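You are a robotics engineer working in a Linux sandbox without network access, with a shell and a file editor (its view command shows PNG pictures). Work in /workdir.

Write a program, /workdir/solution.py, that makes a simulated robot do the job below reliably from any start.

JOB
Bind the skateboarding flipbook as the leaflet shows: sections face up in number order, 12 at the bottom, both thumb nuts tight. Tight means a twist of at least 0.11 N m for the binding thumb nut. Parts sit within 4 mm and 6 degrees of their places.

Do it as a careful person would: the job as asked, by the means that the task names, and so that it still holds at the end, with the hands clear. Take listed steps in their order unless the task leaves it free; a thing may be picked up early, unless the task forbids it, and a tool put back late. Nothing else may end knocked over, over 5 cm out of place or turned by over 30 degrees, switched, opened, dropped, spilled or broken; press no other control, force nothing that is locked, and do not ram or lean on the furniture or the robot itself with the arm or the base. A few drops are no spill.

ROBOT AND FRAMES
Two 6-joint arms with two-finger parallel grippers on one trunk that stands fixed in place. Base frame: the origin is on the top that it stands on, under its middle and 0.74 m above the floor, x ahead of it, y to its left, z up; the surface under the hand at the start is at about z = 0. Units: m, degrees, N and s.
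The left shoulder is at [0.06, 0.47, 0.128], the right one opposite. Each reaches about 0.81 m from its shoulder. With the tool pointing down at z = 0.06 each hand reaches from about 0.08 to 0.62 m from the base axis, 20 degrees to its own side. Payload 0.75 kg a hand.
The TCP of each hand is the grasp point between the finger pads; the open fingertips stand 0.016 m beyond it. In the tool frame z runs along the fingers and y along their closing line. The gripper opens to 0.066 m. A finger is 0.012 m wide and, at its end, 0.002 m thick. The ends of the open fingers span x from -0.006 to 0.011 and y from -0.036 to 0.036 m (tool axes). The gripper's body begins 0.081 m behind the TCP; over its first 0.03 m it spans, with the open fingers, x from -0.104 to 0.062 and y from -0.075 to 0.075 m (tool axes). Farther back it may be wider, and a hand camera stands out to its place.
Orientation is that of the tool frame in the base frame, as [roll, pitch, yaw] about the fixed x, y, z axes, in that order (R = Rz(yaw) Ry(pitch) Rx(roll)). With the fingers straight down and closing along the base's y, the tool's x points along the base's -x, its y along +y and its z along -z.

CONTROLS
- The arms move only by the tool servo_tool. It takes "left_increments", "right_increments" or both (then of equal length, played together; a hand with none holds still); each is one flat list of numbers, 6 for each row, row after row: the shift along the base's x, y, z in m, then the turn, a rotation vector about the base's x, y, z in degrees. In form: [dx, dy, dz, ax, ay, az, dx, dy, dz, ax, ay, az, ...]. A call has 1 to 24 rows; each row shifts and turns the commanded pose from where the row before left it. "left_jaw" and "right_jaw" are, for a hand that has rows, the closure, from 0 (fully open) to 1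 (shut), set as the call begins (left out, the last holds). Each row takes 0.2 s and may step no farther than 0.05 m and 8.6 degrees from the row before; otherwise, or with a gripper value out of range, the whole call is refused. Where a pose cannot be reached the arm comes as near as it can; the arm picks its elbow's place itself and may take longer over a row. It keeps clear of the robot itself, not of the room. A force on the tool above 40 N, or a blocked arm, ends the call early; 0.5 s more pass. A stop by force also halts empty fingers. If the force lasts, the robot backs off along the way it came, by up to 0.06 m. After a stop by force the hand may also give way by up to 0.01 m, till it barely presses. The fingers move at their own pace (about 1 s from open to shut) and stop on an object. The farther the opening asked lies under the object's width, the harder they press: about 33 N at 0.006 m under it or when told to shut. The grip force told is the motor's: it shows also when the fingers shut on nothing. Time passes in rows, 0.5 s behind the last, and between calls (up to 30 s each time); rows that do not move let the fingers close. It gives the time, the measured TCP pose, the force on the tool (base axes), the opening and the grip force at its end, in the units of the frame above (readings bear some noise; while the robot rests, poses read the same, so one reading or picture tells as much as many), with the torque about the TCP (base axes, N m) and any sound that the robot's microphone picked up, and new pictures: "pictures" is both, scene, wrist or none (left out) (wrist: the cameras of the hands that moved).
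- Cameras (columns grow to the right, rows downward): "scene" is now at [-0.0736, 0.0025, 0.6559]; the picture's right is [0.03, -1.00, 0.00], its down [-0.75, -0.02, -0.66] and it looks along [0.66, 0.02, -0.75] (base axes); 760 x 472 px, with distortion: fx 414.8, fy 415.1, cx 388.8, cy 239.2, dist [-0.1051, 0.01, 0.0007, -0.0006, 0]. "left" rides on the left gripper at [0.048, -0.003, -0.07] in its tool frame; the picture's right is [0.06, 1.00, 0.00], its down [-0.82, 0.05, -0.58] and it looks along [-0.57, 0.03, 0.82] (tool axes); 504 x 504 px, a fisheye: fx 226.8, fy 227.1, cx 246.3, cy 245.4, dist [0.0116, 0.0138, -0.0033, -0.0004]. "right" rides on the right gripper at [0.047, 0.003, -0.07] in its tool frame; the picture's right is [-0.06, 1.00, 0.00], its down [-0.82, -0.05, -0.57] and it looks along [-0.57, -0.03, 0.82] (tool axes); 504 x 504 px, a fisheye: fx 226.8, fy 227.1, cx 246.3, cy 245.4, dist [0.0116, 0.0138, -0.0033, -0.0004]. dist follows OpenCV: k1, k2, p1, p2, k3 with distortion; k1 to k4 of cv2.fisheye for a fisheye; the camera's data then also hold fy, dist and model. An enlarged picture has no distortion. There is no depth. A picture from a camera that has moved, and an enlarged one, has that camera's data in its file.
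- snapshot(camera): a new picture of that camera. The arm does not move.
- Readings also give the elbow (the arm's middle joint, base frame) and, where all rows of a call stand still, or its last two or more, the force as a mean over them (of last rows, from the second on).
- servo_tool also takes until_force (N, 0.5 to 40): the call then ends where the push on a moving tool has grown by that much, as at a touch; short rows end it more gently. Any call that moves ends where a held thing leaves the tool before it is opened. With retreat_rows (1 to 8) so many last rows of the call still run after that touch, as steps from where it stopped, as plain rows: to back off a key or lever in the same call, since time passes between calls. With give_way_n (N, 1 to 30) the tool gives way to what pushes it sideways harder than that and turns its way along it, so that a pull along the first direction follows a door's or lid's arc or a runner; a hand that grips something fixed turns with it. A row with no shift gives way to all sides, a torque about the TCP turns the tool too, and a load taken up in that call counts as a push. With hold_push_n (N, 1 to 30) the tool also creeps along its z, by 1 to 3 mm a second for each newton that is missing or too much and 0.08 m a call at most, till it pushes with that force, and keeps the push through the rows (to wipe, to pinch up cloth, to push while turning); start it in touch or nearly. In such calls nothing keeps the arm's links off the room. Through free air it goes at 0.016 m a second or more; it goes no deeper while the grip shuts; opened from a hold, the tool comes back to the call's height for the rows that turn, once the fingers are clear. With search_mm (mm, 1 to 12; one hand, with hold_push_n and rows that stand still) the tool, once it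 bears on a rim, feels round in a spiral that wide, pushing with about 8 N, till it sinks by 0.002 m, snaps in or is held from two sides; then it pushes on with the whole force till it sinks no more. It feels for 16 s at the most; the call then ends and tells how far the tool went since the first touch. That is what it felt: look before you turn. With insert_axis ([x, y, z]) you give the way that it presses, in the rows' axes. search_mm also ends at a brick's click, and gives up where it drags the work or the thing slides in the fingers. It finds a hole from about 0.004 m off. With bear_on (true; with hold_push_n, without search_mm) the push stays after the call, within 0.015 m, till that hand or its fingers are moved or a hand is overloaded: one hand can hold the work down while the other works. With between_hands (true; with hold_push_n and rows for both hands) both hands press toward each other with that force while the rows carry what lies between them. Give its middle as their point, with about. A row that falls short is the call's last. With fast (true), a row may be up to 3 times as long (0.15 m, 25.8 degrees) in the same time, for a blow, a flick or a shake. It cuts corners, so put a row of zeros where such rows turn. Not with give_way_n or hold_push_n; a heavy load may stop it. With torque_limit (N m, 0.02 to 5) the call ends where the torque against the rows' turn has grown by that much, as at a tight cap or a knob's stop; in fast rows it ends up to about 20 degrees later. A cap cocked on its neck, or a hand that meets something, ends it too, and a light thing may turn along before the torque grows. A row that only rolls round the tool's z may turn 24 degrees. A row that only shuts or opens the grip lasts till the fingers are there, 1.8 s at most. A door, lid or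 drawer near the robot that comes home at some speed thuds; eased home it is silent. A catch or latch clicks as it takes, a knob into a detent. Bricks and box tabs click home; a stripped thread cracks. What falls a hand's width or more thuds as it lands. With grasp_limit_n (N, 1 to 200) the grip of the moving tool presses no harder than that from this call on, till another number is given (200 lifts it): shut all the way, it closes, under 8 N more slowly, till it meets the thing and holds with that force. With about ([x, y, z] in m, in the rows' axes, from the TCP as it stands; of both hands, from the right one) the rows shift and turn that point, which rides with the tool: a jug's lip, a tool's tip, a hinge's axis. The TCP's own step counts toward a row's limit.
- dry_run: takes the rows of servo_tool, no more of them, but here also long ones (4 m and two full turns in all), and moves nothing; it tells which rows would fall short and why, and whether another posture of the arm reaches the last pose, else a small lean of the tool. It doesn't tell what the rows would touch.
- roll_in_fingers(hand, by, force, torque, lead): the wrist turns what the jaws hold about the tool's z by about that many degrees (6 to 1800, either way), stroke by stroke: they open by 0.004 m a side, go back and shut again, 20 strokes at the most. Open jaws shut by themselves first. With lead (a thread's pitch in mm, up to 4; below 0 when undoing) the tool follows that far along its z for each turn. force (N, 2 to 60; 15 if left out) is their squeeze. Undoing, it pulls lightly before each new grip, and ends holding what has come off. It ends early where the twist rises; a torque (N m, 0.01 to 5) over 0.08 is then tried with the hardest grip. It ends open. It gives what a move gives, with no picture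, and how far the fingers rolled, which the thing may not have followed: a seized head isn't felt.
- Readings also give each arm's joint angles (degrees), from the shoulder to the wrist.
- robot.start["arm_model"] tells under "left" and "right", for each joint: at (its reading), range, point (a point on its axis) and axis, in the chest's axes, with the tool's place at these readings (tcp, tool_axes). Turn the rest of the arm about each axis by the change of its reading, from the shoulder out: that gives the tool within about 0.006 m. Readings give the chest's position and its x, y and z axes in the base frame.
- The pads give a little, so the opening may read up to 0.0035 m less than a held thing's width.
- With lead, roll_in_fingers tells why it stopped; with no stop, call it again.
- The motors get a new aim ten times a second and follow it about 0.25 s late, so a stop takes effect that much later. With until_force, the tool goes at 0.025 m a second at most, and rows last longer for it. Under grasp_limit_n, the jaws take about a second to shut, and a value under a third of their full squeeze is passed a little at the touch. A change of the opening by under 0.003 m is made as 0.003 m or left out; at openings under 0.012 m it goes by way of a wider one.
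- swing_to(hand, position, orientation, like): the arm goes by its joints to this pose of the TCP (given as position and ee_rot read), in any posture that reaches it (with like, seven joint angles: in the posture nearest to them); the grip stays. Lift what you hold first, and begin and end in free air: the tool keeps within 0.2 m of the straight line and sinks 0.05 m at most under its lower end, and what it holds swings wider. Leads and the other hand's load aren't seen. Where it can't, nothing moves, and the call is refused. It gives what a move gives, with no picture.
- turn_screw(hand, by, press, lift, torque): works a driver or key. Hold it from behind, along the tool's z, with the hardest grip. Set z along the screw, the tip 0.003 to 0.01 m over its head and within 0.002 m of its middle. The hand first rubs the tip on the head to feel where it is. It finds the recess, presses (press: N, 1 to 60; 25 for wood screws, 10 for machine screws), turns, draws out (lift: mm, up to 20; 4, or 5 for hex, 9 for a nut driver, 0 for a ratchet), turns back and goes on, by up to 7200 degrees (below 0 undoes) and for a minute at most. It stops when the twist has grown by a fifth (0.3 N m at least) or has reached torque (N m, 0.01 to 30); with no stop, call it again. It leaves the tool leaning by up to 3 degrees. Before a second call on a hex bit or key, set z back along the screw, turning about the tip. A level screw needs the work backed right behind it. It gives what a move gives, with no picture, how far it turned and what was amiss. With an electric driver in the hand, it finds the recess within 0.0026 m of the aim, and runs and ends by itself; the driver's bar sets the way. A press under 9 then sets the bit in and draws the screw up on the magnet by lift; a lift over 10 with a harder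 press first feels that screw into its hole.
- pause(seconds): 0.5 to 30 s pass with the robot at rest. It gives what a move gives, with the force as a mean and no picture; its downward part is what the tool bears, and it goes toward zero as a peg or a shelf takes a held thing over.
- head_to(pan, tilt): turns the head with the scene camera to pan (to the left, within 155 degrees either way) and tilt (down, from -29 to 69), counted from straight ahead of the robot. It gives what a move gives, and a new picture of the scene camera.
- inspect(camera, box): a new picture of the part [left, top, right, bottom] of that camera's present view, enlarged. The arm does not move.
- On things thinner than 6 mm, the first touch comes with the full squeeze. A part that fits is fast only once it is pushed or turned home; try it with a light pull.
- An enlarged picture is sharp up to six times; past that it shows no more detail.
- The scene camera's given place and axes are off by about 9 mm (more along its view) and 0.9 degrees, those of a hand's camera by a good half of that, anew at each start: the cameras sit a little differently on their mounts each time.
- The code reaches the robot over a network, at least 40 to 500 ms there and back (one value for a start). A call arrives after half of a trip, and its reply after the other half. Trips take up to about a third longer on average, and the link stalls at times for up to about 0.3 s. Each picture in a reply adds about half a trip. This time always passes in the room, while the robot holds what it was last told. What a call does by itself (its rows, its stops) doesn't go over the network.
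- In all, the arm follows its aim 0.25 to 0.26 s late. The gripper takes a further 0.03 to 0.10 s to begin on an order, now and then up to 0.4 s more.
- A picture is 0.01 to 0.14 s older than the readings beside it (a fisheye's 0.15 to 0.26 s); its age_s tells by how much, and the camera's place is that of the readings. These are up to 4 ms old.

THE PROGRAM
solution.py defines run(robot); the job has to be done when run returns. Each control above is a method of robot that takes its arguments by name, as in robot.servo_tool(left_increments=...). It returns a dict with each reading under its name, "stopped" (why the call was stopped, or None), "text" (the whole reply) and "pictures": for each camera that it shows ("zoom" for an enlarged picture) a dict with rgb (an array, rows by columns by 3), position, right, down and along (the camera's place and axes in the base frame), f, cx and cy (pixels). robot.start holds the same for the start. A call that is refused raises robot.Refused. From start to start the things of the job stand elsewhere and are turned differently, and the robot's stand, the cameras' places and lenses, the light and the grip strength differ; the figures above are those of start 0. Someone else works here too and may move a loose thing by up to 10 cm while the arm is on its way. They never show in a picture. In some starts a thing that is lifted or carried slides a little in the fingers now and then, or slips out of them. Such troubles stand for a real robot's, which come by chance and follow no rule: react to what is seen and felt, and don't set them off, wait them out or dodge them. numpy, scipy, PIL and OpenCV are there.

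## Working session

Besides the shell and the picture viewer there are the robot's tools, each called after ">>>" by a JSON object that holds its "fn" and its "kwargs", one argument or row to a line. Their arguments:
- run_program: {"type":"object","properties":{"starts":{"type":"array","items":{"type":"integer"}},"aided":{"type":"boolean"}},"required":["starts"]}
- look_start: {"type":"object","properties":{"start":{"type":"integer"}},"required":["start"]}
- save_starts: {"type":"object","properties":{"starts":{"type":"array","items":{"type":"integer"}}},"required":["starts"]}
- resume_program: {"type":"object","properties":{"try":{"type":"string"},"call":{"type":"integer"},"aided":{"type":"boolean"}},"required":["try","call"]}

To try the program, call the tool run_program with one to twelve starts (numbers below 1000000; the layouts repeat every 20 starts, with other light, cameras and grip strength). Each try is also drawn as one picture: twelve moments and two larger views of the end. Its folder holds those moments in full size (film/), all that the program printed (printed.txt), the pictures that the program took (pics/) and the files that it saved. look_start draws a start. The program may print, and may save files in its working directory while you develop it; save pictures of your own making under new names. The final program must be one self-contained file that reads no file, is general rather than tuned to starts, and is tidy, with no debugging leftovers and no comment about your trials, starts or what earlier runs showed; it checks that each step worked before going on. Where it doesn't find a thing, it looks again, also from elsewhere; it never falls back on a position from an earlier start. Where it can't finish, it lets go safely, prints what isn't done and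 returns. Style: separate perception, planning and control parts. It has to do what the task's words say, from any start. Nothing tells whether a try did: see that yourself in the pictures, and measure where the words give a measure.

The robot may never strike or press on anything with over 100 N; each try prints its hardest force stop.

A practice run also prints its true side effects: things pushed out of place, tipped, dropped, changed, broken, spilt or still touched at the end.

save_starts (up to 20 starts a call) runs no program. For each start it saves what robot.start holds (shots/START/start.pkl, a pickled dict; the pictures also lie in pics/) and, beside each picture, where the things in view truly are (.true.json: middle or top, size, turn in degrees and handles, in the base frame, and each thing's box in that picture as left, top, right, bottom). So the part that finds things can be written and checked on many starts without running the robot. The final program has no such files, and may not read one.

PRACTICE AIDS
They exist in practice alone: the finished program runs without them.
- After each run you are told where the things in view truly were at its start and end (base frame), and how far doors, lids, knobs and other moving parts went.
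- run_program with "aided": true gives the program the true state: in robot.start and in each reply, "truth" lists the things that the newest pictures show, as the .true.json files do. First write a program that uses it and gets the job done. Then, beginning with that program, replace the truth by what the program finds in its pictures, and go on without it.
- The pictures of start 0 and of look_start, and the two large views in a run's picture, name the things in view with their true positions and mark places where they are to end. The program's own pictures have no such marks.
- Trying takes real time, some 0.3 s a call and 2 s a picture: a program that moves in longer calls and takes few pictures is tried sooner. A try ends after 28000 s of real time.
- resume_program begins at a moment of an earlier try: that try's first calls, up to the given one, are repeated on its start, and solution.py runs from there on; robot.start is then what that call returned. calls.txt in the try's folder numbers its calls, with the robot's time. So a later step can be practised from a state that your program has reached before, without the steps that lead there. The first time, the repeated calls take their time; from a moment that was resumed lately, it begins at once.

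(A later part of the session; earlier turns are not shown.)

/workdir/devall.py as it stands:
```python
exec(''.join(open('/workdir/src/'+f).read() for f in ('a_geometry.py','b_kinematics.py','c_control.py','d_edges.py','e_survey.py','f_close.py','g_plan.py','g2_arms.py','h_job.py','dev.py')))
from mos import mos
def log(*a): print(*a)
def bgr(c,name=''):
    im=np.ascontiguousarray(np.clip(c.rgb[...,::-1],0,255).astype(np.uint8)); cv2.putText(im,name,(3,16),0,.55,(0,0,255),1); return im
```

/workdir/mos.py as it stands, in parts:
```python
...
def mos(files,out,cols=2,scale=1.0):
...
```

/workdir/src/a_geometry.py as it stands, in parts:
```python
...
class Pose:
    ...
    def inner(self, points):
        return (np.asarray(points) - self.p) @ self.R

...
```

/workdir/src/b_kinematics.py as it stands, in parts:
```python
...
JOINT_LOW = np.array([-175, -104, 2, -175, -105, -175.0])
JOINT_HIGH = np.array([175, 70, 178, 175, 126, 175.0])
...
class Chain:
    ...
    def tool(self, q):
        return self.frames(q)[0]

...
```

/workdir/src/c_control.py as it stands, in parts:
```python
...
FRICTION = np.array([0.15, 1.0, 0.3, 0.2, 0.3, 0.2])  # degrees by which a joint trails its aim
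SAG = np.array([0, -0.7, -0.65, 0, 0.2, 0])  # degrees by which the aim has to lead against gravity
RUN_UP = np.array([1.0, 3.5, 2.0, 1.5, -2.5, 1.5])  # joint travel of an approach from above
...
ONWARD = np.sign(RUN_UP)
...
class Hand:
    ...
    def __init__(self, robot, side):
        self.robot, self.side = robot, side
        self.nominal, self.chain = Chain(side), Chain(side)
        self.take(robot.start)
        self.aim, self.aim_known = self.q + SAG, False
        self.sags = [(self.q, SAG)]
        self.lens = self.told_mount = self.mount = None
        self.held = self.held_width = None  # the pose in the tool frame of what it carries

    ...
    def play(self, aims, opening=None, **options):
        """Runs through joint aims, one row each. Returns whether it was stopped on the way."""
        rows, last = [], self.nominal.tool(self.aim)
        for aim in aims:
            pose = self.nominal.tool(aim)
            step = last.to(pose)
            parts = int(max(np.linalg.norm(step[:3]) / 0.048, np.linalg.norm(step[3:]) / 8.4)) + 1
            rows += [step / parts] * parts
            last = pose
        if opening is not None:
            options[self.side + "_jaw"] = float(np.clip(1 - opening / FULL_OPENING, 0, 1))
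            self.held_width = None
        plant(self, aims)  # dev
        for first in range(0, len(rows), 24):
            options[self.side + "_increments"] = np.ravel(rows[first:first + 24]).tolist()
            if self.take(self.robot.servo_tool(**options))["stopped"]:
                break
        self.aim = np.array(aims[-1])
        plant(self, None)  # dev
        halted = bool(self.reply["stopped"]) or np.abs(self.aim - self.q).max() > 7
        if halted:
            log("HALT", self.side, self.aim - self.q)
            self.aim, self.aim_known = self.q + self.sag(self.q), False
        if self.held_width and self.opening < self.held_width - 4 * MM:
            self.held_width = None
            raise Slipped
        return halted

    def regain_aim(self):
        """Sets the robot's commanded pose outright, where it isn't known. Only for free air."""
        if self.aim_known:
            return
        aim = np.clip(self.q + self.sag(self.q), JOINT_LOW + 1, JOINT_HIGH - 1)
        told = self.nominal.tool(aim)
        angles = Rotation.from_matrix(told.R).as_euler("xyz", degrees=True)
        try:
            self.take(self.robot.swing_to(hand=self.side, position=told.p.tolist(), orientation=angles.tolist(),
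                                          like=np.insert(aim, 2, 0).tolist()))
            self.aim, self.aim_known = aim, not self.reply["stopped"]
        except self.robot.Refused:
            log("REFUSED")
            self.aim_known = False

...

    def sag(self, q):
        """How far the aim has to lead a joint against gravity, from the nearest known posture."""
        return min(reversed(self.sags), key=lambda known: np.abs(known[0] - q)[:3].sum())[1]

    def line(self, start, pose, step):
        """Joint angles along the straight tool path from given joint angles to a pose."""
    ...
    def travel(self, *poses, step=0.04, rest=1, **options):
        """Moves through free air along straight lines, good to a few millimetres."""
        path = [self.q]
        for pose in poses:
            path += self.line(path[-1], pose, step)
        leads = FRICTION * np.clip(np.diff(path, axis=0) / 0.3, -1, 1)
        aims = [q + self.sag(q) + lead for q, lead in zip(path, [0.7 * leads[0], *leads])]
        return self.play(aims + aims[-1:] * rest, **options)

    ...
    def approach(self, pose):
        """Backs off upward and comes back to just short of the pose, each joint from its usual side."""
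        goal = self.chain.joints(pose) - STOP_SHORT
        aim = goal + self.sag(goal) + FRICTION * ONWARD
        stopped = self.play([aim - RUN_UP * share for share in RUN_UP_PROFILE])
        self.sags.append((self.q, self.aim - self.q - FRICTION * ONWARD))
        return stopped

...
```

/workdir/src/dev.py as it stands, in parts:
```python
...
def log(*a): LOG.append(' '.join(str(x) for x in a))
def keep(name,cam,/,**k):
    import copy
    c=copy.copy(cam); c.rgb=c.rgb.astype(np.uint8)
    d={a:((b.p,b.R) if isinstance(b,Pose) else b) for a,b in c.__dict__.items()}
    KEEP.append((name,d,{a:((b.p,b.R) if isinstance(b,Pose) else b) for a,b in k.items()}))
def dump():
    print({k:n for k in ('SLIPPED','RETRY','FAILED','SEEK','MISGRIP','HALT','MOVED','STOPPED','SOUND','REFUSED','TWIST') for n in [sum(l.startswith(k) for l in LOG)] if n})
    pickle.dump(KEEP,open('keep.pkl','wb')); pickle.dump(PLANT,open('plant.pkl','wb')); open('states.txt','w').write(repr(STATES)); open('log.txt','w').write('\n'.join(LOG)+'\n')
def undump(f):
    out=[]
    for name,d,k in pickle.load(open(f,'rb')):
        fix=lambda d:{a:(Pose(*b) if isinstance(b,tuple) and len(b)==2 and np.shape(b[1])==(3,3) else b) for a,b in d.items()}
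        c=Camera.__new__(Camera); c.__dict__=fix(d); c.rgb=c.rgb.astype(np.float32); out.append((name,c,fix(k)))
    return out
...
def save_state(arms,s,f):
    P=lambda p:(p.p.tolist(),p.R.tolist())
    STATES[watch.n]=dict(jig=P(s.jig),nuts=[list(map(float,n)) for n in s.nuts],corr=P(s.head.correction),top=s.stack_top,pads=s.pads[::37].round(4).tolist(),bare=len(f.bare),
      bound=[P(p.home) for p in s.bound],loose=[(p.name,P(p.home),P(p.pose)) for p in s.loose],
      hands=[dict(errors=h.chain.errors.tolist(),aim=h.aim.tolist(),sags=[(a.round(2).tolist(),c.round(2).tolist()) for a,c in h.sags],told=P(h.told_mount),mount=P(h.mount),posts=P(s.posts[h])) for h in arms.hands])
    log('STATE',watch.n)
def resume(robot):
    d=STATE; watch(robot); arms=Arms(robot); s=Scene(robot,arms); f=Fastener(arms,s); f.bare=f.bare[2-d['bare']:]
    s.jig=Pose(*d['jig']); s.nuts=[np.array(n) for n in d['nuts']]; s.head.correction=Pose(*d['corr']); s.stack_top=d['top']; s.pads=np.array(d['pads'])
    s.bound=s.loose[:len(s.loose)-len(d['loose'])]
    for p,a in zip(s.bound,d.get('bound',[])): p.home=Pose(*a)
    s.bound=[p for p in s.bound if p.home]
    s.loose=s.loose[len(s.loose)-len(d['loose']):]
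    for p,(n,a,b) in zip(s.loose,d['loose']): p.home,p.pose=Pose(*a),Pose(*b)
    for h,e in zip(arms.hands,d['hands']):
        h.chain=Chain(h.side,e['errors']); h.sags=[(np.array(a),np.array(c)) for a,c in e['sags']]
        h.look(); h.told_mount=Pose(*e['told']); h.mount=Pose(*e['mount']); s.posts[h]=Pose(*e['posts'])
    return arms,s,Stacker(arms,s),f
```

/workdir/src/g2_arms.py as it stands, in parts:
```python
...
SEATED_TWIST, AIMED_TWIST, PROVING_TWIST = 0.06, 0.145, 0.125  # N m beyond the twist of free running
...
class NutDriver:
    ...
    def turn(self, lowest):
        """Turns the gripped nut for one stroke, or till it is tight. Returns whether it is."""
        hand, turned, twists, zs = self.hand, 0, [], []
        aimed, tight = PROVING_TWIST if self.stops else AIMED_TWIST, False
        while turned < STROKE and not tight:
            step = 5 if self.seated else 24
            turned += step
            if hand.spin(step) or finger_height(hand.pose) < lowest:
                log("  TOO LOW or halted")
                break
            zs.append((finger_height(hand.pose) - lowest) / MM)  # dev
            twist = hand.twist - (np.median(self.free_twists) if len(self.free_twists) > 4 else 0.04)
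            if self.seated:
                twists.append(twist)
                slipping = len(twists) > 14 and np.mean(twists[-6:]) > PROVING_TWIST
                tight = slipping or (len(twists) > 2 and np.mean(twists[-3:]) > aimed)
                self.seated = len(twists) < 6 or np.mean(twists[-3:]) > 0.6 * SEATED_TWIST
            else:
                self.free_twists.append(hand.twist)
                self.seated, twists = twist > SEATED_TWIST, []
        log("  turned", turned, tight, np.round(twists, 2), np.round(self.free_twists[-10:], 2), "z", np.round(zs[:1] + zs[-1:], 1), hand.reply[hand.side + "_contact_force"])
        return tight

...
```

```bash
cd /workdir; cat src/b_kinematics.py; sed -n 1,140p src/e_survey.py
```

```text
# ---------------------------------------------------------------- kinematics

JOINT_LOW = np.array([-175, -104, 2, -175, -105, -175.0])
JOINT_HIGH = np.array([175, 70, 178, 175, 126, 175.0])
UPPER_ARM, FOREARM, HAND = np.array([0.05955, 0, 0.3]), 0.3, 0.2
LONGEST_REACH = 0.598


def about(axis, degrees):
    c, s = np.cos(np.radians(degrees)), np.sin(np.radians(degrees))
    if axis == "y":
        return np.array([[c, 0, s], [0, 1, 0], [-s, 0, c]])
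    return np.array([[c, -s, 0], [s, c, 0], [0, 0, 1]])


class Chain:
    """The joints of one arm. With errors of zero it gives the robot's own readings."""

    def __init__(self, side, errors=np.zeros(11)):
        self.side, self.errors = side, np.array(errors, float)
        self.sign = 1 if side == "right" else -1
        self.offsets = self.errors[:6]
        self.shoulder = np.array([0.06, -0.47 * self.sign, 0.128]) + self.errors[6:9] * MM
        self.stand = turn([*self.errors[9:11], 0])

    def frames(self, q):
        q, s = q + self.offsets, self.sign
        swung = self.stand @ about("z", s * q[0])
        upper = swung @ about("y", q[1])
        fore = upper @ about("y", q[2])
        rolled = fore @ about("z", s * q[3])
        bent = rolled @ about("y", q[4])
        elbow = self.shoulder + upper @ UPPER_ARM
        wrist = elbow + fore[:, 2] * FOREARM
        tool = Pose(wrist + bent[:, 2] * HAND, bent @ about("z", s * q[5]))
        axes = np.array([s * swung[:, 2], swung[:, 1], upper[:, 1], s * fore[:, 2], rolled[:, 1], s * bent[:, 2]])
        return tool, axes, np.array([self.shoulder, self.shoulder, elbow, wrist, wrist, wrist])

    def tool(self, q):
        return self.frames(q)[0]

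    def jacobian(self, q):
        tool, axes, points = self.frames(q)
        return np.vstack([np.radians(np.cross(axes, tool.p - points).T), axes.T])

    def reach(self, pose):
        return np.linalg.norm(pose.p - pose.R[:, 2] * HAND - self.shoulder)

    def joints(self, pose):
        """The elbow-up joint angles for a tool pose; out of reach, the arm points at it."""
        s = self.sign
        wrist = self.stand.T @ (pose.p - pose.R[:, 2] * HAND - self.shoulder)
        span, upper = min(np.linalg.norm(wrist), LONGEST_REACH + 4 * MM), np.linalg.norm(UPPER_ARM)
        crook = np.degrees(np.arctan2(UPPER_ARM[0], UPPER_ARM[2]))
        swing = np.degrees(np.arctan2(wrist[1], wrist[0]))
        at_shoulder, at_elbow = np.degrees(np.arccos(np.clip(
            [(upper ** 2 + span ** 2 - FOREARM ** 2) / (2 * upper * span),
             (span ** 2 - upper ** 2 - FOREARM ** 2) / (2 * upper * FOREARM)], -1, 1)))
        lift = np.degrees(np.arctan2(np.hypot(*wrist[:2]), wrist[2])) - at_shoulder - crook
        bend = at_elbow + crook
        rest = (self.stand @ about("z", swing) @ about("y", lift + bend)).T @ pose.R
        roll, pitch, spin = Rotation.from_matrix(rest).as_euler("ZYZ", degrees=True)
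        return np.array([s * swing, lift, bend, s * roll, pitch, s * spin]) - self.offsets

    def margin(self, pose):
        """Degrees left to the nearest joint limit; below zero the pose is out of reach."""
        q = self.joints(pose)
        return min((q - JOINT_LOW).min(), (JOINT_HIGH - q).min(), (LONGEST_REACH - self.reach(pose)) / MM)


# ---------------------------------------------------------------- perception: finding things

MAT_TOP, PAD_TOP = 9 * MM, 17 * MM  # the parts are laid out on low pads on the mat
MAT_COLOUR = np.array([95.0, 130, 115])
DIGIT_STROKES = {  # pen strokes of the printed digits in mm: right, down
    "0": [[0, 3, -2, 4.5, -2.7, 8.2, -2, 12, 0, 13.4, 2, 12, 2.7, 8.2, 2, 4.5, 0, 3]],
    "1": [[-2.3, 6.9, 1.4, 3, 1.4, 13.4]],
    "2": [[-2.5, 4, 0, 2.9, 2, 4, 2.1, 6.5, -3, 13.1, 3, 13.1]],
    "3": [[-2.6, 4.1, 0, 2.9, 2.1, 4.2, 1.8, 6.9, -0.6, 7.8, 2.2, 8.5, 2.7, 11.2, 0.2, 13.2, -2.6, 12]],
    "4": [[-1.2, 3, -2, 9.5, 1.8, 9.5], [1.9, 6.5, 1.9, 13.4]],
    "5": [[2.4, 3.4, -2.2, 3, -2.2, 7.2, 0.9, 7, 2.8, 9.4, 2, 12.2, 0, 13.2, -2.6, 11.9]],
    "6": [[0.9, 3, -1.4, 6.5, -2.2, 10.6, -1.5, 12.8, 0.2, 13.4, 2.2, 11.5, 1.8, 9, 0, 8.2, -2, 9]],
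    "7": [[-3.5, 3, 1.4, 4, 0.9, 13.5], [-1.8, 7.2, 3.4, 7.2]],
    "8": [[0, 3, -2.4, 4.5, -1.8, 6.8, 2, 9.5, 2.2, 12.2, 0, 13.5, -2.4, 12, -2, 9.5, 1.8, 6.8, 2.2, 4.5, 0, 3]],
    "9": [[1.8, 7.4, -0.5, 8.2, -2.2, 6.4, -1.8, 3.8, 0.5, 3, 1.9, 3.9, 1.9, 13.5]],
}
NUMBERS = range(1, 13)


def disc(diameter):
    return cv2.getStructuringElement(cv2.MORPH_ELLIPSE, (int(diameter) | 1,) * 2)


def blobs(mask, speck, gap):
    """Outlines of a mask's patches, with gaps and specks under these sizes in pixels removed."""
    mask = cv2.morphologyEx(mask.astype(np.uint8), cv2.MORPH_CLOSE, disc(gap))
    outlines = cv2.findContours(mask, cv2.RETR_EXTERNAL, cv2.CHAIN_APPROX_NONE)[0]
    cv2.drawContours(mask, outlines, -1, 1, cv2.FILLED)
    mask = cv2.morphologyEx(mask, cv2.MORPH_OPEN, disc(speck))
    return cv2.findContours(mask, cv2.RETR_EXTERNAL, cv2.CHAIN_APPROX_NONE)[0]


def mat_balance(colours):
    """The channel gains that give the mat, the greenest thing in view, its colour in plain light."""
    colours = colours[colours[..., 1] > 40]
    greenness = colours[:, 1] / colours[:, 0]
    return MAT_COLOUR / np.median(colours[greenness > 0.9 * np.percentile(greenness, 94)], 0)


class TopView:
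    """A picture laid flat on a level plane, one pixel to a millimetre, and sorted by colour."""

    HEIGHT = PAD_TOP + 3 * MM

    def __init__(self, camera, centre, half):
        self.camera, self.corner = camera, np.array([*(centre[:2] - np.array(half)), self.HEIGHT])
        xs, ys = (np.arange(0, 2 * h, MM) for h in half)
        rgb, seen = camera.flatten(level(self.corner), xs, ys)
        seen &= ~hidden_by_gripper(camera, self.corner + np.stack(np.broadcast_arrays(xs[:, None], ys, 0.0), -1))
        rgb = cv2.GaussianBlur(rgb, (0, 0), 0.8) + 4
        red, green, blue = np.moveaxis(rgb * mat_balance(rgb[seen]), -1, 0)
        mat = seen & (green > 1.17 * red) & (green > 40) & (rgb[..., 0] < 215)
        self.on_mat = np.zeros(mat.shape, np.uint8)
        wide = np.argwhere(cv2.morphologyEx(mat.astype(np.uint8), cv2.MORPH_OPEN, disc(9)))
        if len(wide):
            cv2.fillConvexPoly(self.on_mat, np.int32(cv2.boxPoints(cv2.minAreaRect(np.int32(wide[:, ::-1])))), 1)
        other = seen & ~mat
        warmth, yellowness = (red - blue) / (red + blue), (green - blue) / (green + blue)
        self.masks = {
            "white": other & (warmth < 0.1) & (green > 135),
            "brown": other & (warmth > 0.13) & (yellowness < 0.3) & (red > 1.08 * green),
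            "black": seen & (green < 1.24 * red) & (np.abs(warmth) < 0.11) & (green < 128),
            "brass": other & (yellowness > 0.24) & (red < 1.33 * green),
        }

    def place(self, pixel):
        return self.corner + np.array([pixel[1], pixel[0], 0]) * MM

    def rectangles(self, colour, speck=9):
        """Middle, yaw of the long side from the base's y, length and width of each patch."""
        found = []
        for outline in blobs(self.masks[colour] & self.on_mat, speck, 3):
            middle, (across, down), angle = cv2.minAreaRect(outline)
            yaw = -angle if across > down else 90 - angle
            found.append((self.place(middle), (yaw + 90) % 180 - 90, max(across, down) * MM, min(across, down) * MM))
        return found

    def parts(self, shape):
        """Rough poses of the patches that have a part's colour and size."""
        size = np.sort([shape.length, PART_WIDTH])[::-1]
        found = []
        for middle, yaw, *sides in self.rectangles(shape.colour):
            if (np.abs(sides - size) < 0.14 * size + 5 * MM).all():
                yaw = yaw if shape.length > PART_WIDTH else yaw % 180 - 90
                found.append(level(middle, yaw) @ Pose(-shape.middle))
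        return found

    def strays(self, shape, known, count):
        """Poses in which a part would best explain its colour outside the known outlines, best first."""
        mask = self.masks[shape.colour]
        weight = np.where(mask, 1, -1).astype(np.float32)
        for corners in known:
            flat = self.camera.on_plane(self.camera.project(corners), self.HEIGHT) - self.corner
            inside = cv2.fillConvexPoly(np.zeros_like(self.on_mat), np.int32(flat[:, 1::-1] / MM), 1)
            weight[mask & (inside > 0)] = 0
        yaws, places, scores = np.arange(-90, 90, 5), grid(*[around(70, 1)] * 2, 0) * MM, []
        for yaw in yaws:
            beyond = (np.abs(level(0 * Z, yaw).inner(places))[:, :2] - [PART_WIDTH / 2, shape.length / 2]).max(1).reshape(141, 141).T
            face, border = np.float32(beyond < 0), np.float32((beyond > 3 * MM) & (beyond < 9 * MM))
            scores.append(cv2.filter2D(weight, -1, face / face.sum()) - cv2.filter2D(weight.clip(0), -1, border / border.sum()))
        near_mat = cv2.dilate(self.on_mat, np.ones((101, 201)), anchor=(100, 0))  # but not behind it, by the leaflet
        best, found = (np.max(scores, 0) - 0.4 * (self.on_mat == 0)) * near_mat, []
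        while len(found) < count and best.max() > 0.15:
            row, column = np.unravel_index(best.argmax(), best.shape)
            yaw = yaws[np.argmax([score[row, column] for score in scores])]
            found.append(level(self.place((column, row)), yaw) @ Pose(-shape.middle))
            log("  stray", best.max(), found[-1].p, yaw)
            cv2.circle(best, (int(column), int(row)), 50, 0, cv2.FILLED)
        return found

    def nuts(self):
        found = []
        for outline in blobs(self.masks["brass"] & self.on_mat, 11, 5):
            middle, radius = cv2.minEnclosingCircle(outline)
            if 6 < radius < 17:
                found.append(self.place(middle))
        return found

    def jig(self):
        """The jig's middle and yaw, or None."""
        for middle, yaw, length, width in self.rectangles("brown", 25):
            if 108 * MM < length < 140 * MM and 68 * MM < width < 100 * MM:
                return level(middle, yaw)
        return None


def spine_ahead(camera, pose, shape):
    """The pose of an outline, turned round if its holes show at the other end."""
    other = shape.turned_round(pose)

    def holes(pose):
        ring = np.array([X, Y, -X, -Y])
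        inner, outer = (camera.colours(camera.project(pose.outer(HOLES[:, None] + ring * radius))) @ shape.tint
                        for radius in (1 * MM, 6 * MM))
        return np.median(outer - inner)

    return other if shape is not BAR and holes(other) > holes(pose) else pose


def number_template(number):
```

```bash
cd /workdir; cat > o28.py <<'E'
exec(open('devall.py').read())
ims=[]
for r,sel in (('032_start74',slice(-4,None)),('032_start76',slice(-4,None)),('035_start85',slice(-4,None))):
    K=[k for k in undump(f'runs/{r}/keep.pkl') if k[0]=='nut']
    print(r,len(K))
    low=[k for k in K if k[2]['guess'].p[2]<.04 and k[1].tool.inner(k[2]['guess'].p)[2]>.015]
    for n,c,k in low[sel]: ims.append(bgr(c,r[-2:])); print(c.rgb.shape,c.f,k['guess'].p)
mos(ims,'pics/a.png',4,.6)
E
python o28.py
```

```text
032_start74 77
(504, 504, 3) [887.4 887.4] [0.25 0.02 0.02]
(504, 504, 3) [887.4 887.4] [0.25 0.02 0.02]
(504, 504, 3) [879.6 879.6] [0.25 0.02 0.02]
(504, 504, 3) [889.2 889.2] [0.25 0.02 0.02]
032_start76 27
(504, 504, 3) [898. 898.] [0.26 0.13 0.02]
(504, 504, 3) [893.5 893.5] [0.26 0.13 0.02]
(504, 504, 3) [899.8 899.8] [0.26 0.13 0.02]
(504, 504, 3) [890.9 890.9] [0.26 0.13 0.02]
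035_start85 47
(504, 504, 3) [872. 872.] [0.3  0.02 0.02]
(504, 504, 3) [867.8 867.8] [0.3  0.02 0.02]
(504, 504, 3) [871.1 871.1] [0.3  0.02 0.02]
(504, 504, 3) [873.7 873.7] [0.3  0.02 0.02]
```

View /workdir/start0/pics/000_scene.png

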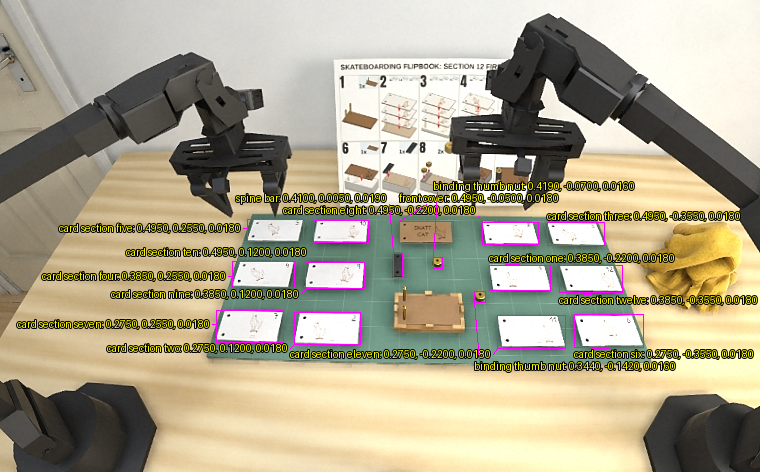

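View /workdir/pics/a.png

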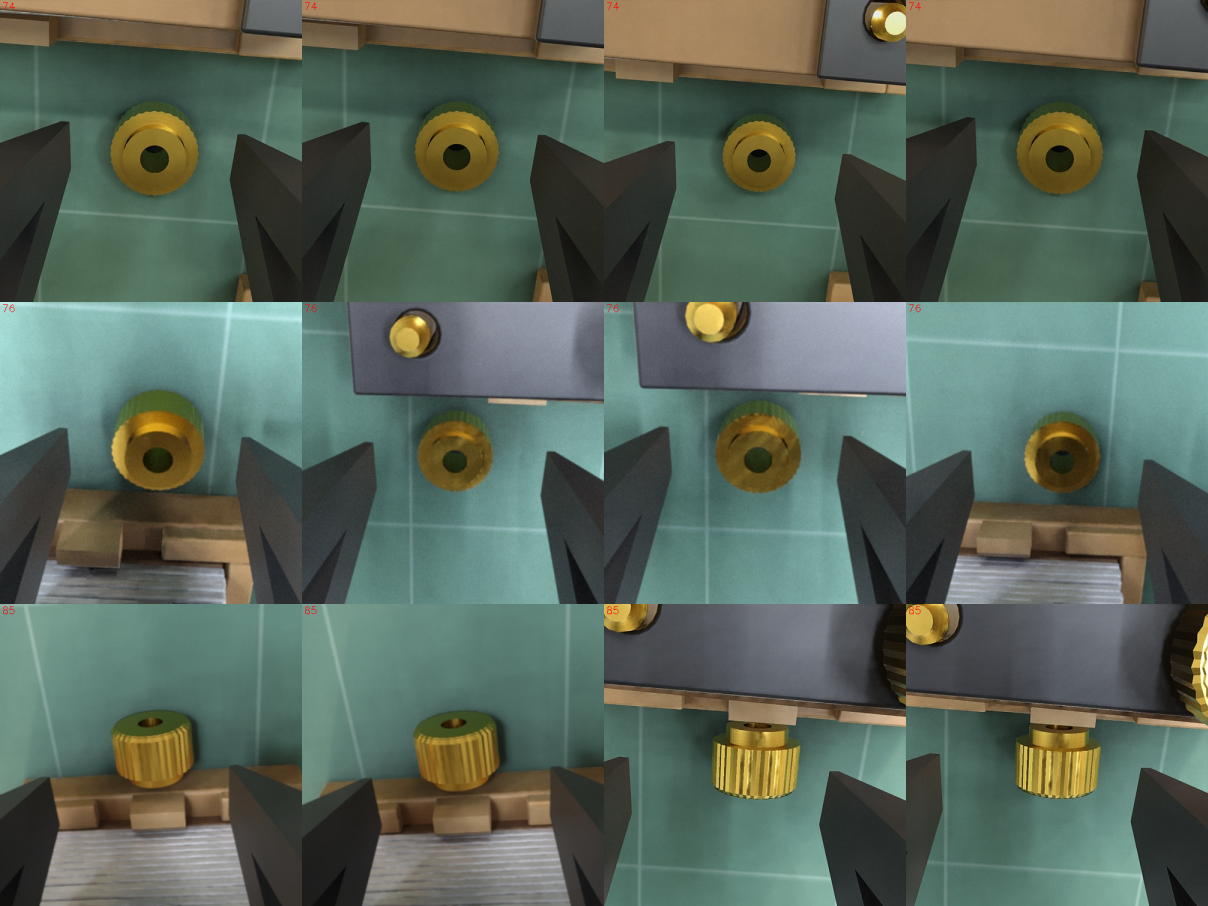

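```bash
cd /workdir; cp -r src old/src_035; python - <<'E'
import re
def sub(f,a,b):
    s=open(f).read(); assert s.count(a)==1,(f,a,s.count(a)); open(f,'w').write(s.replace(a,b))
f='src/c_control.py'
sub(f,"SAG = np.array([0, -0.7, -0.65, 0, 0.2, 0])","SAG = np.array([0, -1.2, -0.35, 0, 0.2, 0])")
sub(f,"""        self.sags = [(self.q, SAG)]
""","""        self.sag = SAG  # as it has been found lately
""")
sub(f,"self.q + self.sag(self.q), False","self.q + SAG, False")
sub(f,'''where it isn't known. Only for free air."""
        if self.aim_known:
            return
        aim = np.clip(self.q + self.sag(self.q), JOINT_LOW + 1, JOINT_HIGH - 1)
''','''where it isn't known or has drifted. Only for free air."""
        if self.aim_known and np.abs(self.sag - SAG).max() < 1.2:
            return
        log("REGAIN", self.side, self.sag - SAG)
        aim = np.clip(self.q + SAG, JOINT_LOW + 1, JOINT_HIGH - 1)
''')
sub(f,"self.aim, self.aim_known = aim, not self.reply[\"stopped\"]","self.aim, self.sag, self.aim_known = aim, SAG, not self.reply[\"stopped\"]")
sub(f,'''    def sag(self, q):
        """How far the aim has to lead a joint against gravity, from the nearest known posture."""
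        return min(reversed(self.sags), key=lambda known: np.abs(known[0] - q)[:3].sum())[1]

''','')
sub(f,"q + self.sag(q) + lead","q + self.sag + lead")
sub(f,"goal + self.sag(goal) + FRICTION","goal + self.sag + FRICTION")
sub(f,"        self.sags.append((self.q, self.aim - self.q - FRICTION * ONWARD))\n","        if not stopped:\n            self.sag = 0.6 * self.sag + 0.4 * (self.aim - self.q - FRICTION * ONWARD)\n")
f='src/dev.py'
sub(f,"sags=[(a.round(2).tolist(),c.round(2).tolist()) for a,c in h.sags],","")
sub(f,"; h.sags=[(np.array(a),np.array(c)) for a,c in e['sags']]","")
sub(f,"'REFUSED','TWIST')","'REFUSED','TWIST','REGAIN','TURNOVER')")
f='src/g2_arms.py'
sub(f,"step = 5 if self.seated else 24","step = 5 if self.seated else 12")
sub(f,"self.seated = len(twists) < 6 or np.mean(twists[-3:]) > 0.6 * SEATED_TWIST","self.seated = self.stops > 0 or len(twists) < 6 or np.mean(twists[-3:]) > 0.6 * SEATED_TWIST")
E
grep -n "sag" src/*.py | grep -v c_control; grep -h "turned" runs/035_start8[0-3]/log.txt | awk '$3=="True" || length($0)>150' | cut -c1-220 | head -30
```

```text
src/state.py:1:STATE={'n': 441, 'jig': ([0.30000000000000004, -0.01249999999999999, 0.06670000000000001], [[0.9999987464089941, -0.0015834078565830616, 0.0], [0.0015834078565830616, 0.9999987464089941, 0.0], [0.0, 0.0, 1.0]]), 'nuts': [[0.40900000000000003, -0.07250000000000006, 0.02], [0.3345, -0.14450000000000002, 0.02]], 'corr': ([-0.00015508915430739734, 0.0006511078763864336, -0.020298588575233596], [[0.9999910118456556, 3.773479914781421e-05, 0.004239670268635578], [3.773479914781421e-05, 0.9998415787032386, -0.017799327860916564], [-0.004239670268635578, 0.017799327860916564, 0.9998325905488943]]), 'top': 0.061000000000000026, 'hands': [{'errors': [-0.5769967980410979, 0.3014187276601711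, -0.24059695691930655, 2.326246154382652, -2.253211735736923, -1.3931398345099297, -17.398374972682674, -0.7902278186525582, -0.9386205678346683, 0.1338080861393279, -0.29649310519522165], 'aim': [16.773121467207957, -21.822241055446625, 113.40547205803792, 8.822955551621048, 87.53385110918731, 105.64398362680882], 'sags': [([40.228185916907286, 5.864529085334874, 82.21718311958331, 0.017533299060421705, 92.55835731783678, 40.22712536355091], [0.0, 0.0, 0.0, 0.0, 0.0, 0.0]), ([28.69017904561449, 35.00721263697287, 76.15106722674876, 16.400265357948506, 63.64440247811467, 110.93020468719457], [-0.748056617264426, -0.3598763766846318, -0.20268147893764876, 1.6461858913361234, -0.28517480518770955, -1.6056225177713486]), ([58.84999288115365, 32.06845260779491, 71.71610519175154, 8.969738645430404, 63.17937321180628, 145.12542251835941], [-0.5105659095851337, -1.1263037575681238, 0.8147474835020034, 1.5776685766093455, -1.7876903809294062, -1.2853911520834458]), ([57.79537348545639, 27.727379891253953, 79.06766794545037, 9.9255519735407, 59.5295878638705, 143.22281405186894], [-0.8032304412737133, -0.8561897517738473, 0.4920528711741241, 2.05243272175701, -1.2751520108401677, -1.7975947727023083]), ([57.59386568527937, 27.990955185436043, 78.58815267734282, 10.395971229264049, 60.31406222980075, 142.7306159102786], [-0.8943871727852738, -0.8496510401616604, 0.6488735269537926, 2.0567776111813236, -1.547088006681173, -1.8176002517308347]), ([57.20818265730907, 28.286378722195266, 78.5714584900285, 10.703974846244584, 59.97466359394818, 142.3535880304004], [-0.5998608763265324, -1.1385358653086968, 0.8223883700477757, 1.753118883625102, -1.4796253666696102, -1.4605778508811624]), ([35.75780622004001, 19.13009511951971, 103.2646413884174, 18.358514968768986, 51.00025088294951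, 113.45351597326551], [-0.5910214079073427, -0.3955400889257845, 0.06729520879042639, 1.8741452838820465, -0.6489378919845749, -2.070812674610093]), ([59.60253713193194, 31.200740248363147, 72.63552296116335, 8.025361287370353, 61.84919387720844, 146.6703671977611], [-0.6998377789044753, -1.1033403625679128, 0.8746223064314194, 1.5682215775350603, -1.8929963316959273, -1.4919495198453887]), ([57.51080131883947, 28.001498561362624, 78.74918314931753, 10.181730472389326, 59.86546698257924, 143.5947405711469], [-0.7440653068734037, -0.8677533922366578, 0.5834852552399354, 1.7452889557390734, -1.3955824290587997, -1.8046793071820673]), ([24.62924823177363, -8.064501166702412, 139.66617530757875, 25.650867999931176, 44.43453995731534, 94.96234947876131], [-1.3292063437879107, 0.7306546431228087, -0.3098428029319962, 2.1271557220901434, -0.2136317836974172, -3.357763993474191]), ([59.2689657871814, 31.770044000606966, 71.71695925359188, 8.293466307751256, 62.72516080520653, 146.55232174006255], [-0.6493416700479117, -1.4350183079991012, 1.1293587478059806, 1.8936015059574711, -1.6213885636198824, -1.7001818052322448]), ([57.477522358148825, 28.556817957349622, 77.60360339288476, 9.730960327866383, 60.94184484956116, 143.4911819345815], [-0.728047716596501, -1.0653299639286757, 0.7643379377169737, 1.953040873982194, -1.3537094863504051, -1.6843022154944947]), ([57.787318683248756, 28.537881849567626, 77.48108222098527, 9.667253801818191, 61.418070230689864, 144.03521507702158], [-0.8715045855076596, -1.2620727799136944, 1.0023235203796474, 1.9130106628312558, -1.636556347148344, -2.095037321698226]), ([12.470787777114174, 26.07184477799658, 90.98900899019831, 20.687763434642715, 62.289195948235324, 91.73081512207827], [-0.5207005270847006, -0.050811059825718985, -0.6660119175624715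, 1.3319597745068663, 0.09445504908005231, -1.5259570184968225]), ([58.50402642852793, 31.262892004551027, 73.05751904025082, 10.144453651675063, 60.77917045842898, 144.07835689379408], [-0.5053331797910318, -1.253095723784405, 1.1084993202171916, 1.7637150599981688, -1.7503969302542415, -1.7793786817699526]), ([57.325024288335285, 27.894369365768554, 79.45074875487502, 10.849417976450665, 58.29161295328089, 142.12030982626456], [-0.6130813645763823, -1.2900639449137117, 0.9373220466259511, 1.8767943422214846, -1.3341460527218643, -1.7917969956145725]), ([16.85607415680835, 9.216643629287434, 117.9613444325154, 23.861829858731262, 51.26887110144074, 90.18041039835016], [-0.8218577628500349, 0.055188473744285815, -0.3851529511924525, 1.5441959628710464, 0.06637970976640728, -2.0906706204504504]), ([59.012089072583066, 31.283827527410764, 72.62208559096378, 9.438693196057171, 62.24521034539714, 144.66755915468224], [-0.708227019704681, -1.1807440126396145, 0.7849609556542276, 1.6512545177038878, -1.5331335551885075, -1.5759329918703429]), ([57.522656460301185, 28.307635705225593, 78.63471521304899, 10.382573243681058, 59.67152426649728, 142.70752634222094], [-0.6582908283304093, -1.309564037085316, 0.8835279943929635, 1.4460219707266468, -1.463968773181763, -1.63302843644841]), ([57.63306979320337, 28.156747646179177, 78.58895171292534, 10.064984597459917, 59.79507204207709, 142.7157383410665], [-0.7687041612325928, -1.1586759780389002, 0.9292914945166189, 1.763610616947788, -1.5875165487615717, -1.6412404352939631]), ([57.53889490856661, 28.31817287987998, 78.39893725218343, 9.961335252497623, 60.008749482556894, 142.9691459776338], [-0.6745292765958354, -1.3201012117397042, 1.1193059552585254, 1.8672599619100823, -1.8011939892413777, -1.894648071861252]), ([57.64401623902482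, 28.352891279277856, 78.2808736223944, 9.95171723075624, 60.089991226175684, 142.9913542998112], [-0.779650607054046, -1.3548196111375788, 1.23736958504756, 1.8768779836514657, -1.8824357328601677, -1.9168563940386718]), ([46.53639700847738, 6.019118191079878, 122.21981087710076, 19.720166605961126, 41.74764119329683, 120.94999282813576], [-0.9725236058299501, -0.20058434492712696, 0.3567362542218433, 2.6231096284458095, -0.9898138785115776, -3.257178560212762]), ([59.05346874452385, 31.02263355522267, 73.03239546043793, 8.696090040470564, 61.76630307463599, 145.8017521471755], [-0.6443862893515387, -0.8857727666259194, 0.4861973631990111, 1.5579909805287866, -1.4952787588281509, -1.5227723766391363]), ([57.245096346871435, 28.44522825842607, 78.34660008958622, 10.518599497753362, 60.29669653579817, 142.68623554340485], [-0.49045698550747263, -1.2856460466201014, 0.9863360690945058, 1.3689404074192926, -1.7320725565584296, -1.3051941701441307])], 'told': ([0.04728336308351272, -0.0027310236140294375, -0.07004138123661124], [[0.061126481884390876, -0.8170991543486329, -0.5732473507790378], [0.9981294272068361, 0.04940968774034791, 0.0360045733366573], [-0.001095333826092322, -0.5743758827807357, 0.8185909512837646]]), 'mount': ([0.04492557661218722, -0.007814453814943013, -0.0805702600799464], [[0.06365350029139843, -0.8187014704033785, -0.5706804134189274], [0.9979634437794871, 0.054594843101306766, 0.03299042264855326], [0.004146900099995473, -0.5716181465507273, 0.8205092916923432]]), 'posts': ([0.3006461930993852, -0.010641816859319374, 0.06549758431253429], [[0.9999975945542127, -0.002193373153052661, 0.0], [0.002193373153052661, 0.9999975945542127, 0.0], [0.0, 0.0, 1.0]])}, {'errors': [-0.9185427868265452, -1.2408076081215023, 0.7378472952322959, 3.6871031882722933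, 0.3586466175343625, -1.0315624656157116, -2.1678954716976384, -5.699227591058924, -0.9618916304594693, -0.057051016695314205, 0.7334500160134182], 'aim': [20.589687137826207, -22.11371505135107, 114.18317786251268, 7.370231177506645, 83.89875185045373, 107.86697325549117], 'sags': [([51.86292743612784, 18.20103169875373, 57.39980657267096, -0.23889548075569517, 104.85365938287889, 51.70216575719355], [0.0, 0.0, 0.0, 0.0, 0.0, 0.0]), ([15.882650498673424, 6.65964592782119, 121.1430400038003, 20.42905031005037, 48.98554172022406, 89.63665024118401], [-0.5979592165064759, 0.8877615023261214, -0.5811335385037921, 1.8061494189399163, -0.2708573181119093, -2.1134777062047307]), ([58.237213600062745, 22.020383499822636, 89.39638316573738, 5.948107499375463, 53.54345056673785, 143.72359209874892], [-0.7560775301464503, -0.2885028241066898, -0.14526735066149854, 2.1128682119298237, -0.9381025177411303, -1.8898705491985026]), ([59.04946110996274, 24.945532268716278, 84.21934193303106, 6.939716366152971, 54.0021384981899, 144.75652678758055], [-0.6705295080780133, -0.09610168312151046, -0.27107393970362637, 2.032441411516114, -1.0429808277528578, -2.0812770128747617]), ([59.04128133373393, 25.153718872516407, 83.93433469738822, 6.846455065446487, 53.97314704961278, 144.2402182367105], [-0.5768017097807615, -0.11188714593646054, -0.11187329310291716, 2.0452759118088863, -1.118867689187462, -1.7563749256809558]), ([59.2480282692435, 25.125482674069666, 84.17612132383357, 6.642982763137422, 53.92526351357308, 144.80611701190523], [-0.6898208469930808, -0.09943641030466921, -0.1944592729475545, 2.261582714410724, -1.1468710145823677, -1.9973716136818893]), ([58.935715040505876, 25.201352289324625, 84.12364100386611, 7.0998202733405, 53.8909585457402, 144.25277685592553], [-0.4905267554677778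, -0.16285528992783682, -0.2245649328247339, 2.0210520068094846, -1.1405693721443924, -1.6850281457031258]), ([46.911295782125386, 3.5147828748698675, 126.41754326769119, 17.780539089214294, 37.30683918849281, 120.45327200012147], [-0.7025768488076395, 0.716608415781181, -0.4050316409377359, 2.9560724973976056, -0.8550477003861815, -3.3954908679673794]), ([57.351677244140994, 21.645283721731893, 89.35476384265121, 7.754780525569267, 52.769422406448996, 142.25252193639528], [-0.4837116552595703, -0.3499230204002046, -0.017536612738027202, 1.8305443444113394, -1.239558406845711, -1.733620624422923]), ([58.93007435436126, 25.181687274114765, 84.08336708640793, 6.943536790366987, 54.26466539893268, 144.70403990880772], [-0.5014030491212523, -0.20076758284006146, -0.13872750774892495, 1.9769505796009883, -1.0753435939785176, -1.8066266040073458]), ([58.954566094030554, 25.046584929958655, 84.42168249585302, 7.053580124950408, 54.11797457342889, 144.64292632136215], [-0.5258947887905464, -0.0656652386839518, -0.47704291719401226, 1.8669072450175668, -0.9286527684747284, -1.7455130165617845]), ([59.04520152264079, 25.204142525374706, 84.34982008980305, 6.858010014701185, 54.04627515499925, 144.82862090918198], [-0.6165302174007806, -0.2232228341000031, -0.40518051114403875, 2.0624773552667897, -0.8569533500450902, -1.931207604381609]), ([27.37287377389943, 31.640290385514675, 81.88400196621335, 17.280903665582212, 57.20050824901114, 106.64975209611289], [-0.2858548799948878, 0.04785398266464824, -0.8787416160917019, 1.5053661412452002, 0.16734579670584393, -1.1666991550087402]), ([57.42396358380502, 20.884659554462324, 90.88630829386423, 9.017498757973206, 50.852177866200776, 141.7479166240226], [-0.6114201526573538, -0.19908510976643967, -0.44911201459039773, 1.7631669865838575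, -0.8120677308061431, -1.9427743157151667]), ([58.61115761788809, 25.09375276786058, 84.11816406600892, 8.454072164040214, 53.69349846751554, 143.50379837437765], [-0.49478231921254123, -0.12933575512191453, -0.20377416940080195, 1.8498775550226843, -1.0710137747557282, -1.5759128435346497]), ([22.141155162988266, -10.153755046966387, 141.98542401928412, 23.979340719299408, 43.00696718702274, 91.8289534628437], [-0.4504280590921198, 1.5432309659652788, -0.5426659536467753, 2.0444065349149403, -0.8926777771360733, -2.667064955523327]), ([57.212654162446924, 20.931800736765716, 90.36489427182106, 8.634235394308453, 51.6677431869561, 141.0509589294045], [-0.5123020600059874, 0.10210415126266881, -0.7270754695392299, 2.0914264010521313, -0.6033631723192286, -1.595337263601192]), ([59.01380225582581, 24.593180100168105, 84.93559130880261, 7.185818265377901, 53.319957431208564, 143.80356713277132], [-0.6020016695443445, 0.09332030421103354, -0.7992619522178614, 1.9846799885133406, -0.7423837810975243, -1.6299099284232852]), ([59.02227109158098, 24.554425264468925, 85.03141225266175, 6.986147968866321, 53.04084114920707, 144.12366558103713], [-0.6104705052995186, 0.13207513991021358, -0.8950828960769996, 2.1843502850249203, -0.46326749909602827, -1.9500083766890952]), ([11.579174023080833, 23.653928187103872, 94.87338561480105, 19.599529723109455, 58.28927180194017, 88.78383998029989], [-0.21100818150479092, 0.5819527121801862, -1.5650234757274717, 1.0521660027727961, 0.6840586282661135, -0.7280281117030654]), ([57.20577095691894, 21.0365167497433, 90.47689587272696, 9.538998558854473, 51.153047187401356, 140.97591568733066], [-0.6760396816745896, 0.1637950906248875, -0.6376421884516219, 2.115022548743368, -0.6784012227714712, -1.9204714984515021]), ([58.66880987819102, 24.768981757698185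, 84.98699695376109, 8.623199294542532, 52.9377742655874, 142.93202835535908], [-0.595705932976388, 0.04037248073295885, -0.7041050355738463, 1.8509377521748906, -0.7334409186636975, -1.9575258062722412]), ([58.52948200949252, 24.786139094283918, 85.02432544994825, 8.149819267686613, 52.780585652563545, 142.4974718709957], [-0.44161349195475597, -0.06848751503002859, -0.5504556712578506, 1.9909052461807797, -0.8464257252075115, -1.5304867514920033]), ([58.73468390182678, 24.63557544939897, 85.5014439072162, 8.010174282621366, 52.263842646917624, 142.93721223335066], [-0.6468153842890146, 0.08207612985491863, -1.0275741285257993, 2.130550231246027, -0.32968271956159045, -1.9702271138469711]), ([58.496993614489114, 24.68914004571034, 85.15267033184364, 8.290963944993797, 52.848693360925424, 142.56718619905746], [-0.409125096951351, 0.028511533543550627, -0.6788005531532377, 1.8497605688735963, -0.9145334335693903, -1.6002010795537671]), ([34.93007760357266, 16.440074373017907, 108.29743584619256, 18.96792882499826, 45.29062195465107, 109.40952284478945], [-0.49223162071571525, 0.7448335544058331, -1.5120599442578708, 1.6515367142774189, 0.5645692859430497, -1.7500260226677795]), ([57.10322107820614, 20.954592420146824, 90.95488673614247, 9.004291225663442, 50.633004355799066, 141.05817093538658], [-0.5993758017251395, 0.23961354843947547, -0.8576575499052979, 2.0641792659257243, -0.4209301154152826, -2.054955576210557]), ([58.74972685578233, 24.61416263277028, 84.94224531027254, 7.8640531046469695, 53.22483789097705, 143.7441576704199], [-0.5917224487251304, -0.029470731087105406, -0.5178185148255068, 2.223495406003675, -0.9202320445973428, -1.916102953539945]), ([40.645344171902444, 48.52936078148779, 54.97064500176316, 20.486304085466855, 59.33973516265699, 120.82647729924857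], [-0.41689306691658035, 0.4622564534761935, -2.1458093642454372, 1.675011723501057, 0.6052844700902668, -1.1958410132109207]), ([40.26409832503344, 48.928984631019524, 52.89089167117742, 22.26427359872815, 59.97530755669366, 119.52178748920677], [-0.4525402869641525, 0.5248890574206513, -2.211865397905136, 1.5720539337408213, 0.5749965461438705, -1.086992216380051]), ([54.83984933161149, 17.82859441181236, 98.64964934944345, 20.84877013129545, 40.619821847702504, 129.31203841667892], [-0.6924420339422795, 0.22978366414457696, -0.7110572929987455, 2.9749045796553473, -0.364444003476153, -3.026807322465925]), ([56.743210313274155, 20.960282883618447, 94.16652103861955, 18.115345286858826, 41.20101380500279, 133.31777950852458], [-0.6969657064016218, 0.14856371714383698, -0.8502011175570061, 2.8785842794850245, -0.43378800956354413, -2.9901070065763635]), ([50.13458014521733, 41.460601108361374, 63.56085815048265, 10.439949583139576, 59.77925957602416, 133.9468626666291], [-0.4334150872814334, 0.06314536904599066, -1.6640487521053373, 1.65464675889971, 0.2491866407844, -1.3277020340052956]), ([56.81451501598844, 21.036428516768055, 90.50679533892496, 10.045542417572763, 51.29413779534583, 138.86850791772923], [-0.6177196351196855, 0.017961218899991138, -0.5379771900574895, 2.2009621368824357, -0.6335964889603517, -2.122852810376469]), ([58.65134921680935, 24.603753073253962, 85.06598679360522, 8.435882709003726, 52.89892334617138, 141.51764177043376], [-0.572244724604866, 0.002645985337448309, -0.7855218176949279, 1.972676183708548, -0.6208265646640087, -1.59625463380915]), ([58.68746489740376, 24.5481813387928, 84.6988524844434, 8.276998455486302, 53.43187002412, 142.2563805767908], [-0.7714800328527872, 0.032352171592506807, -0.5251087730748054, 2.254476052060924, -0.8600663737072495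, -2.3310469944215813]), ([58.64628098940929, 24.58218850840739, 84.74962111908751, 8.311906668552057, 53.332980403042995, 141.90274727030462], [-0.7302961248583216, -0.0016549980220830207, -0.5758774077189059, 2.219567838995169, -0.761176752630243, -1.9774136879353932]), ([58.60179336454007, 24.52816836171541, 84.88359373493293, 8.522479493248268, 53.403484145822844, 142.0096360819393], [-0.685808499989102, 0.0523651486698995, -0.7098500235643286, 2.008995014298958, -0.8316804954100917, -2.084302499570083])], 'told': ([0.046703745258889984, 0.0034581656910689373, -0.0698665962305724], [[-0.05986296504158805, -0.8161252274369406, -0.5747660729004728], [0.9982049676870713, -0.04790060982675855, -0.0359496044912468], [0.00180773374202296, -0.5758863991441602, 0.8175277288138248]]), 'mount': ([0.04472267559198708, 0.0025165934457428716, -0.06843471108082079], [[-0.06567718652102415, -0.8138436299700454, -0.5773604187402029], [0.9978388851026364, -0.05473583558568761, -0.036353097252690925], [-0.0020165683250635393, -0.5785002456869978, 0.815679716060338]]), 'posts': ([0.30282544182036925, -0.010562577909742354, 0.06691383422509807], [[0.9999987800886705, -0.0015619926923284505, 0.0], [0.0015619926923284505, 0.9999987800886705, 0.0], [0.0, 0.0, 1.0]])}]}
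  turned 183 True [0.16 0.14 0.19] [0.07 0.03 0.03 0.05 0.07 0.05 0.04 0.08 0.06 0.16] z [4.6 3.2] [0.1, 0.4, 7.9]
  turned 15 True [0.17 0.14 0.16] [0.07 0.03 0.03 0.05 0.07 0.05 0.04 0.08 0.06 0.16] z [2.9 2.7] [-3.5, 6.3, 4.0]
  turned 121 True [0.13 0.1  0.15 0.17 0.15] [0.05 0.05 0.02 0.04 0.06 0.   0.03 0.07 0.03 0.18] z [4.9 4.5] [-2.3, 1.7, 4.5]
  turned 69 True [0.18 0.16 0.13] [0.05 0.02 0.04 0.06 0.   0.03 0.07 0.03 0.18 0.29] z [3.9 1.7] [-1.3, 0.1, 8.6]
  turned 35 True [0.08 0.1  0.05 0.09 0.09 0.16 0.15] [0.05 0.02 0.04 0.06 0.   0.03 0.07 0.03 0.18 0.29] z [3.8 2.7] [-0.5, -2.2, 7.7]
  turned 69 True [0.19 0.16 0.13] [0.02 0.04 0.06 0.   0.03 0.07 0.03 0.18 0.29 0.25] z [3.2 1.5] [-0.5, 2.7, 5.4]
  turned 193 True [0.08 0.13 0.14 0.15 0.15] [ 0.07  0.03  0.05 -0.    0.02  0.04  0.06  0.03  0.09  0.1 ] z [4.  3.1] [-2.1, 5.2, 6.7]
  turned 15 True [0.15 0.16 0.18] [ 0.07  0.03  0.05 -0.    0.02  0.04  0.06  0.03  0.09  0.1 ] z [4.9 4.9] [0.8, -2.0, 11.5]
  turned 231 True [0.11 0.17 0.17] [0.02 0.07 0.05 0.03 0.06 0.04 0.05 0.02 0.04 0.17] z [4.4 3.4] [-5.4, 10.3, 0.6]
  turned 15 True [0.19 0.2  0.26] [0.02 0.07 0.05 0.03 0.06 0.04 0.05 0.02 0.04 0.17] z [4.9 4.5] [0.2, 0.1, 6.7]
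  turned 90 True [-0.   -0.04  0.02  0.02  0.04  0.06  0.05  0.05  0.03  0.04  0.11  0.1   0.06  0.14  0.11  0.1   0.17  0.19] [ 0.02  0.01 -0.01  0.05  0.06  0.04  0.06  0.07  0.08  0.09] z [4.7 2.1] [2.6, -7.1, 10.5]
  turned 15 True [0.17 0.23 0.15] [ 0.02  0.01 -0.01  0.05  0.06  0.04  0.06  0.07  0.08  0.09] z [5.  3.8] [3.9, -7.2, 12.7]
  turned 112 True [0.04 0.07 0.12 0.12 0.13 0.12 0.18 0.2 ] [-0.    0.    0.05  0.03  0.04  0.07  0.03  0.03  0.05  0.1 ] z [4.2 3.6] [2.0, -2.6, 7.8]
  turned 30 True [-0.01 -0.03 -0.03  0.15  0.23  0.21] [-0.    0.    0.05  0.03  0.04  0.07  0.03  0.03  0.05  0.1 ] z [4.  2.3] [1.7, -1.4, 8.7]
  turned 218 True [0.07 0.08 0.09 0.07 0.12 0.1  0.12 0.17 0.15 0.19] [0.04 0.01 0.06 0.01 0.06 0.09 0.06 0.01 0.06 0.11] z [4.5 3.1] [-1.1, 3.7, 7.2]
  turned 15 True [0.21 0.26 0.22] [0.04 0.01 0.06 0.01 0.06 0.09 0.06 0.01 0.06 0.11] z [4.5 4.4] [-0.6, 0.3, 10.5]
  turned 231 True [0.16 0.14 0.16] [0.03 0.02 0.04 0.07 0.02 0.02 0.08 0.06 0.07 0.18] z [5.2 4.6] [2.6, -6.3, 13.6]
  turned 15 True [0.22 0.24 0.25] [0.03 0.02 0.04 0.07 0.02 0.02 0.08 0.06 0.07 0.18] z [5.  4.9] [1.3, -2.6, 12.1]
```

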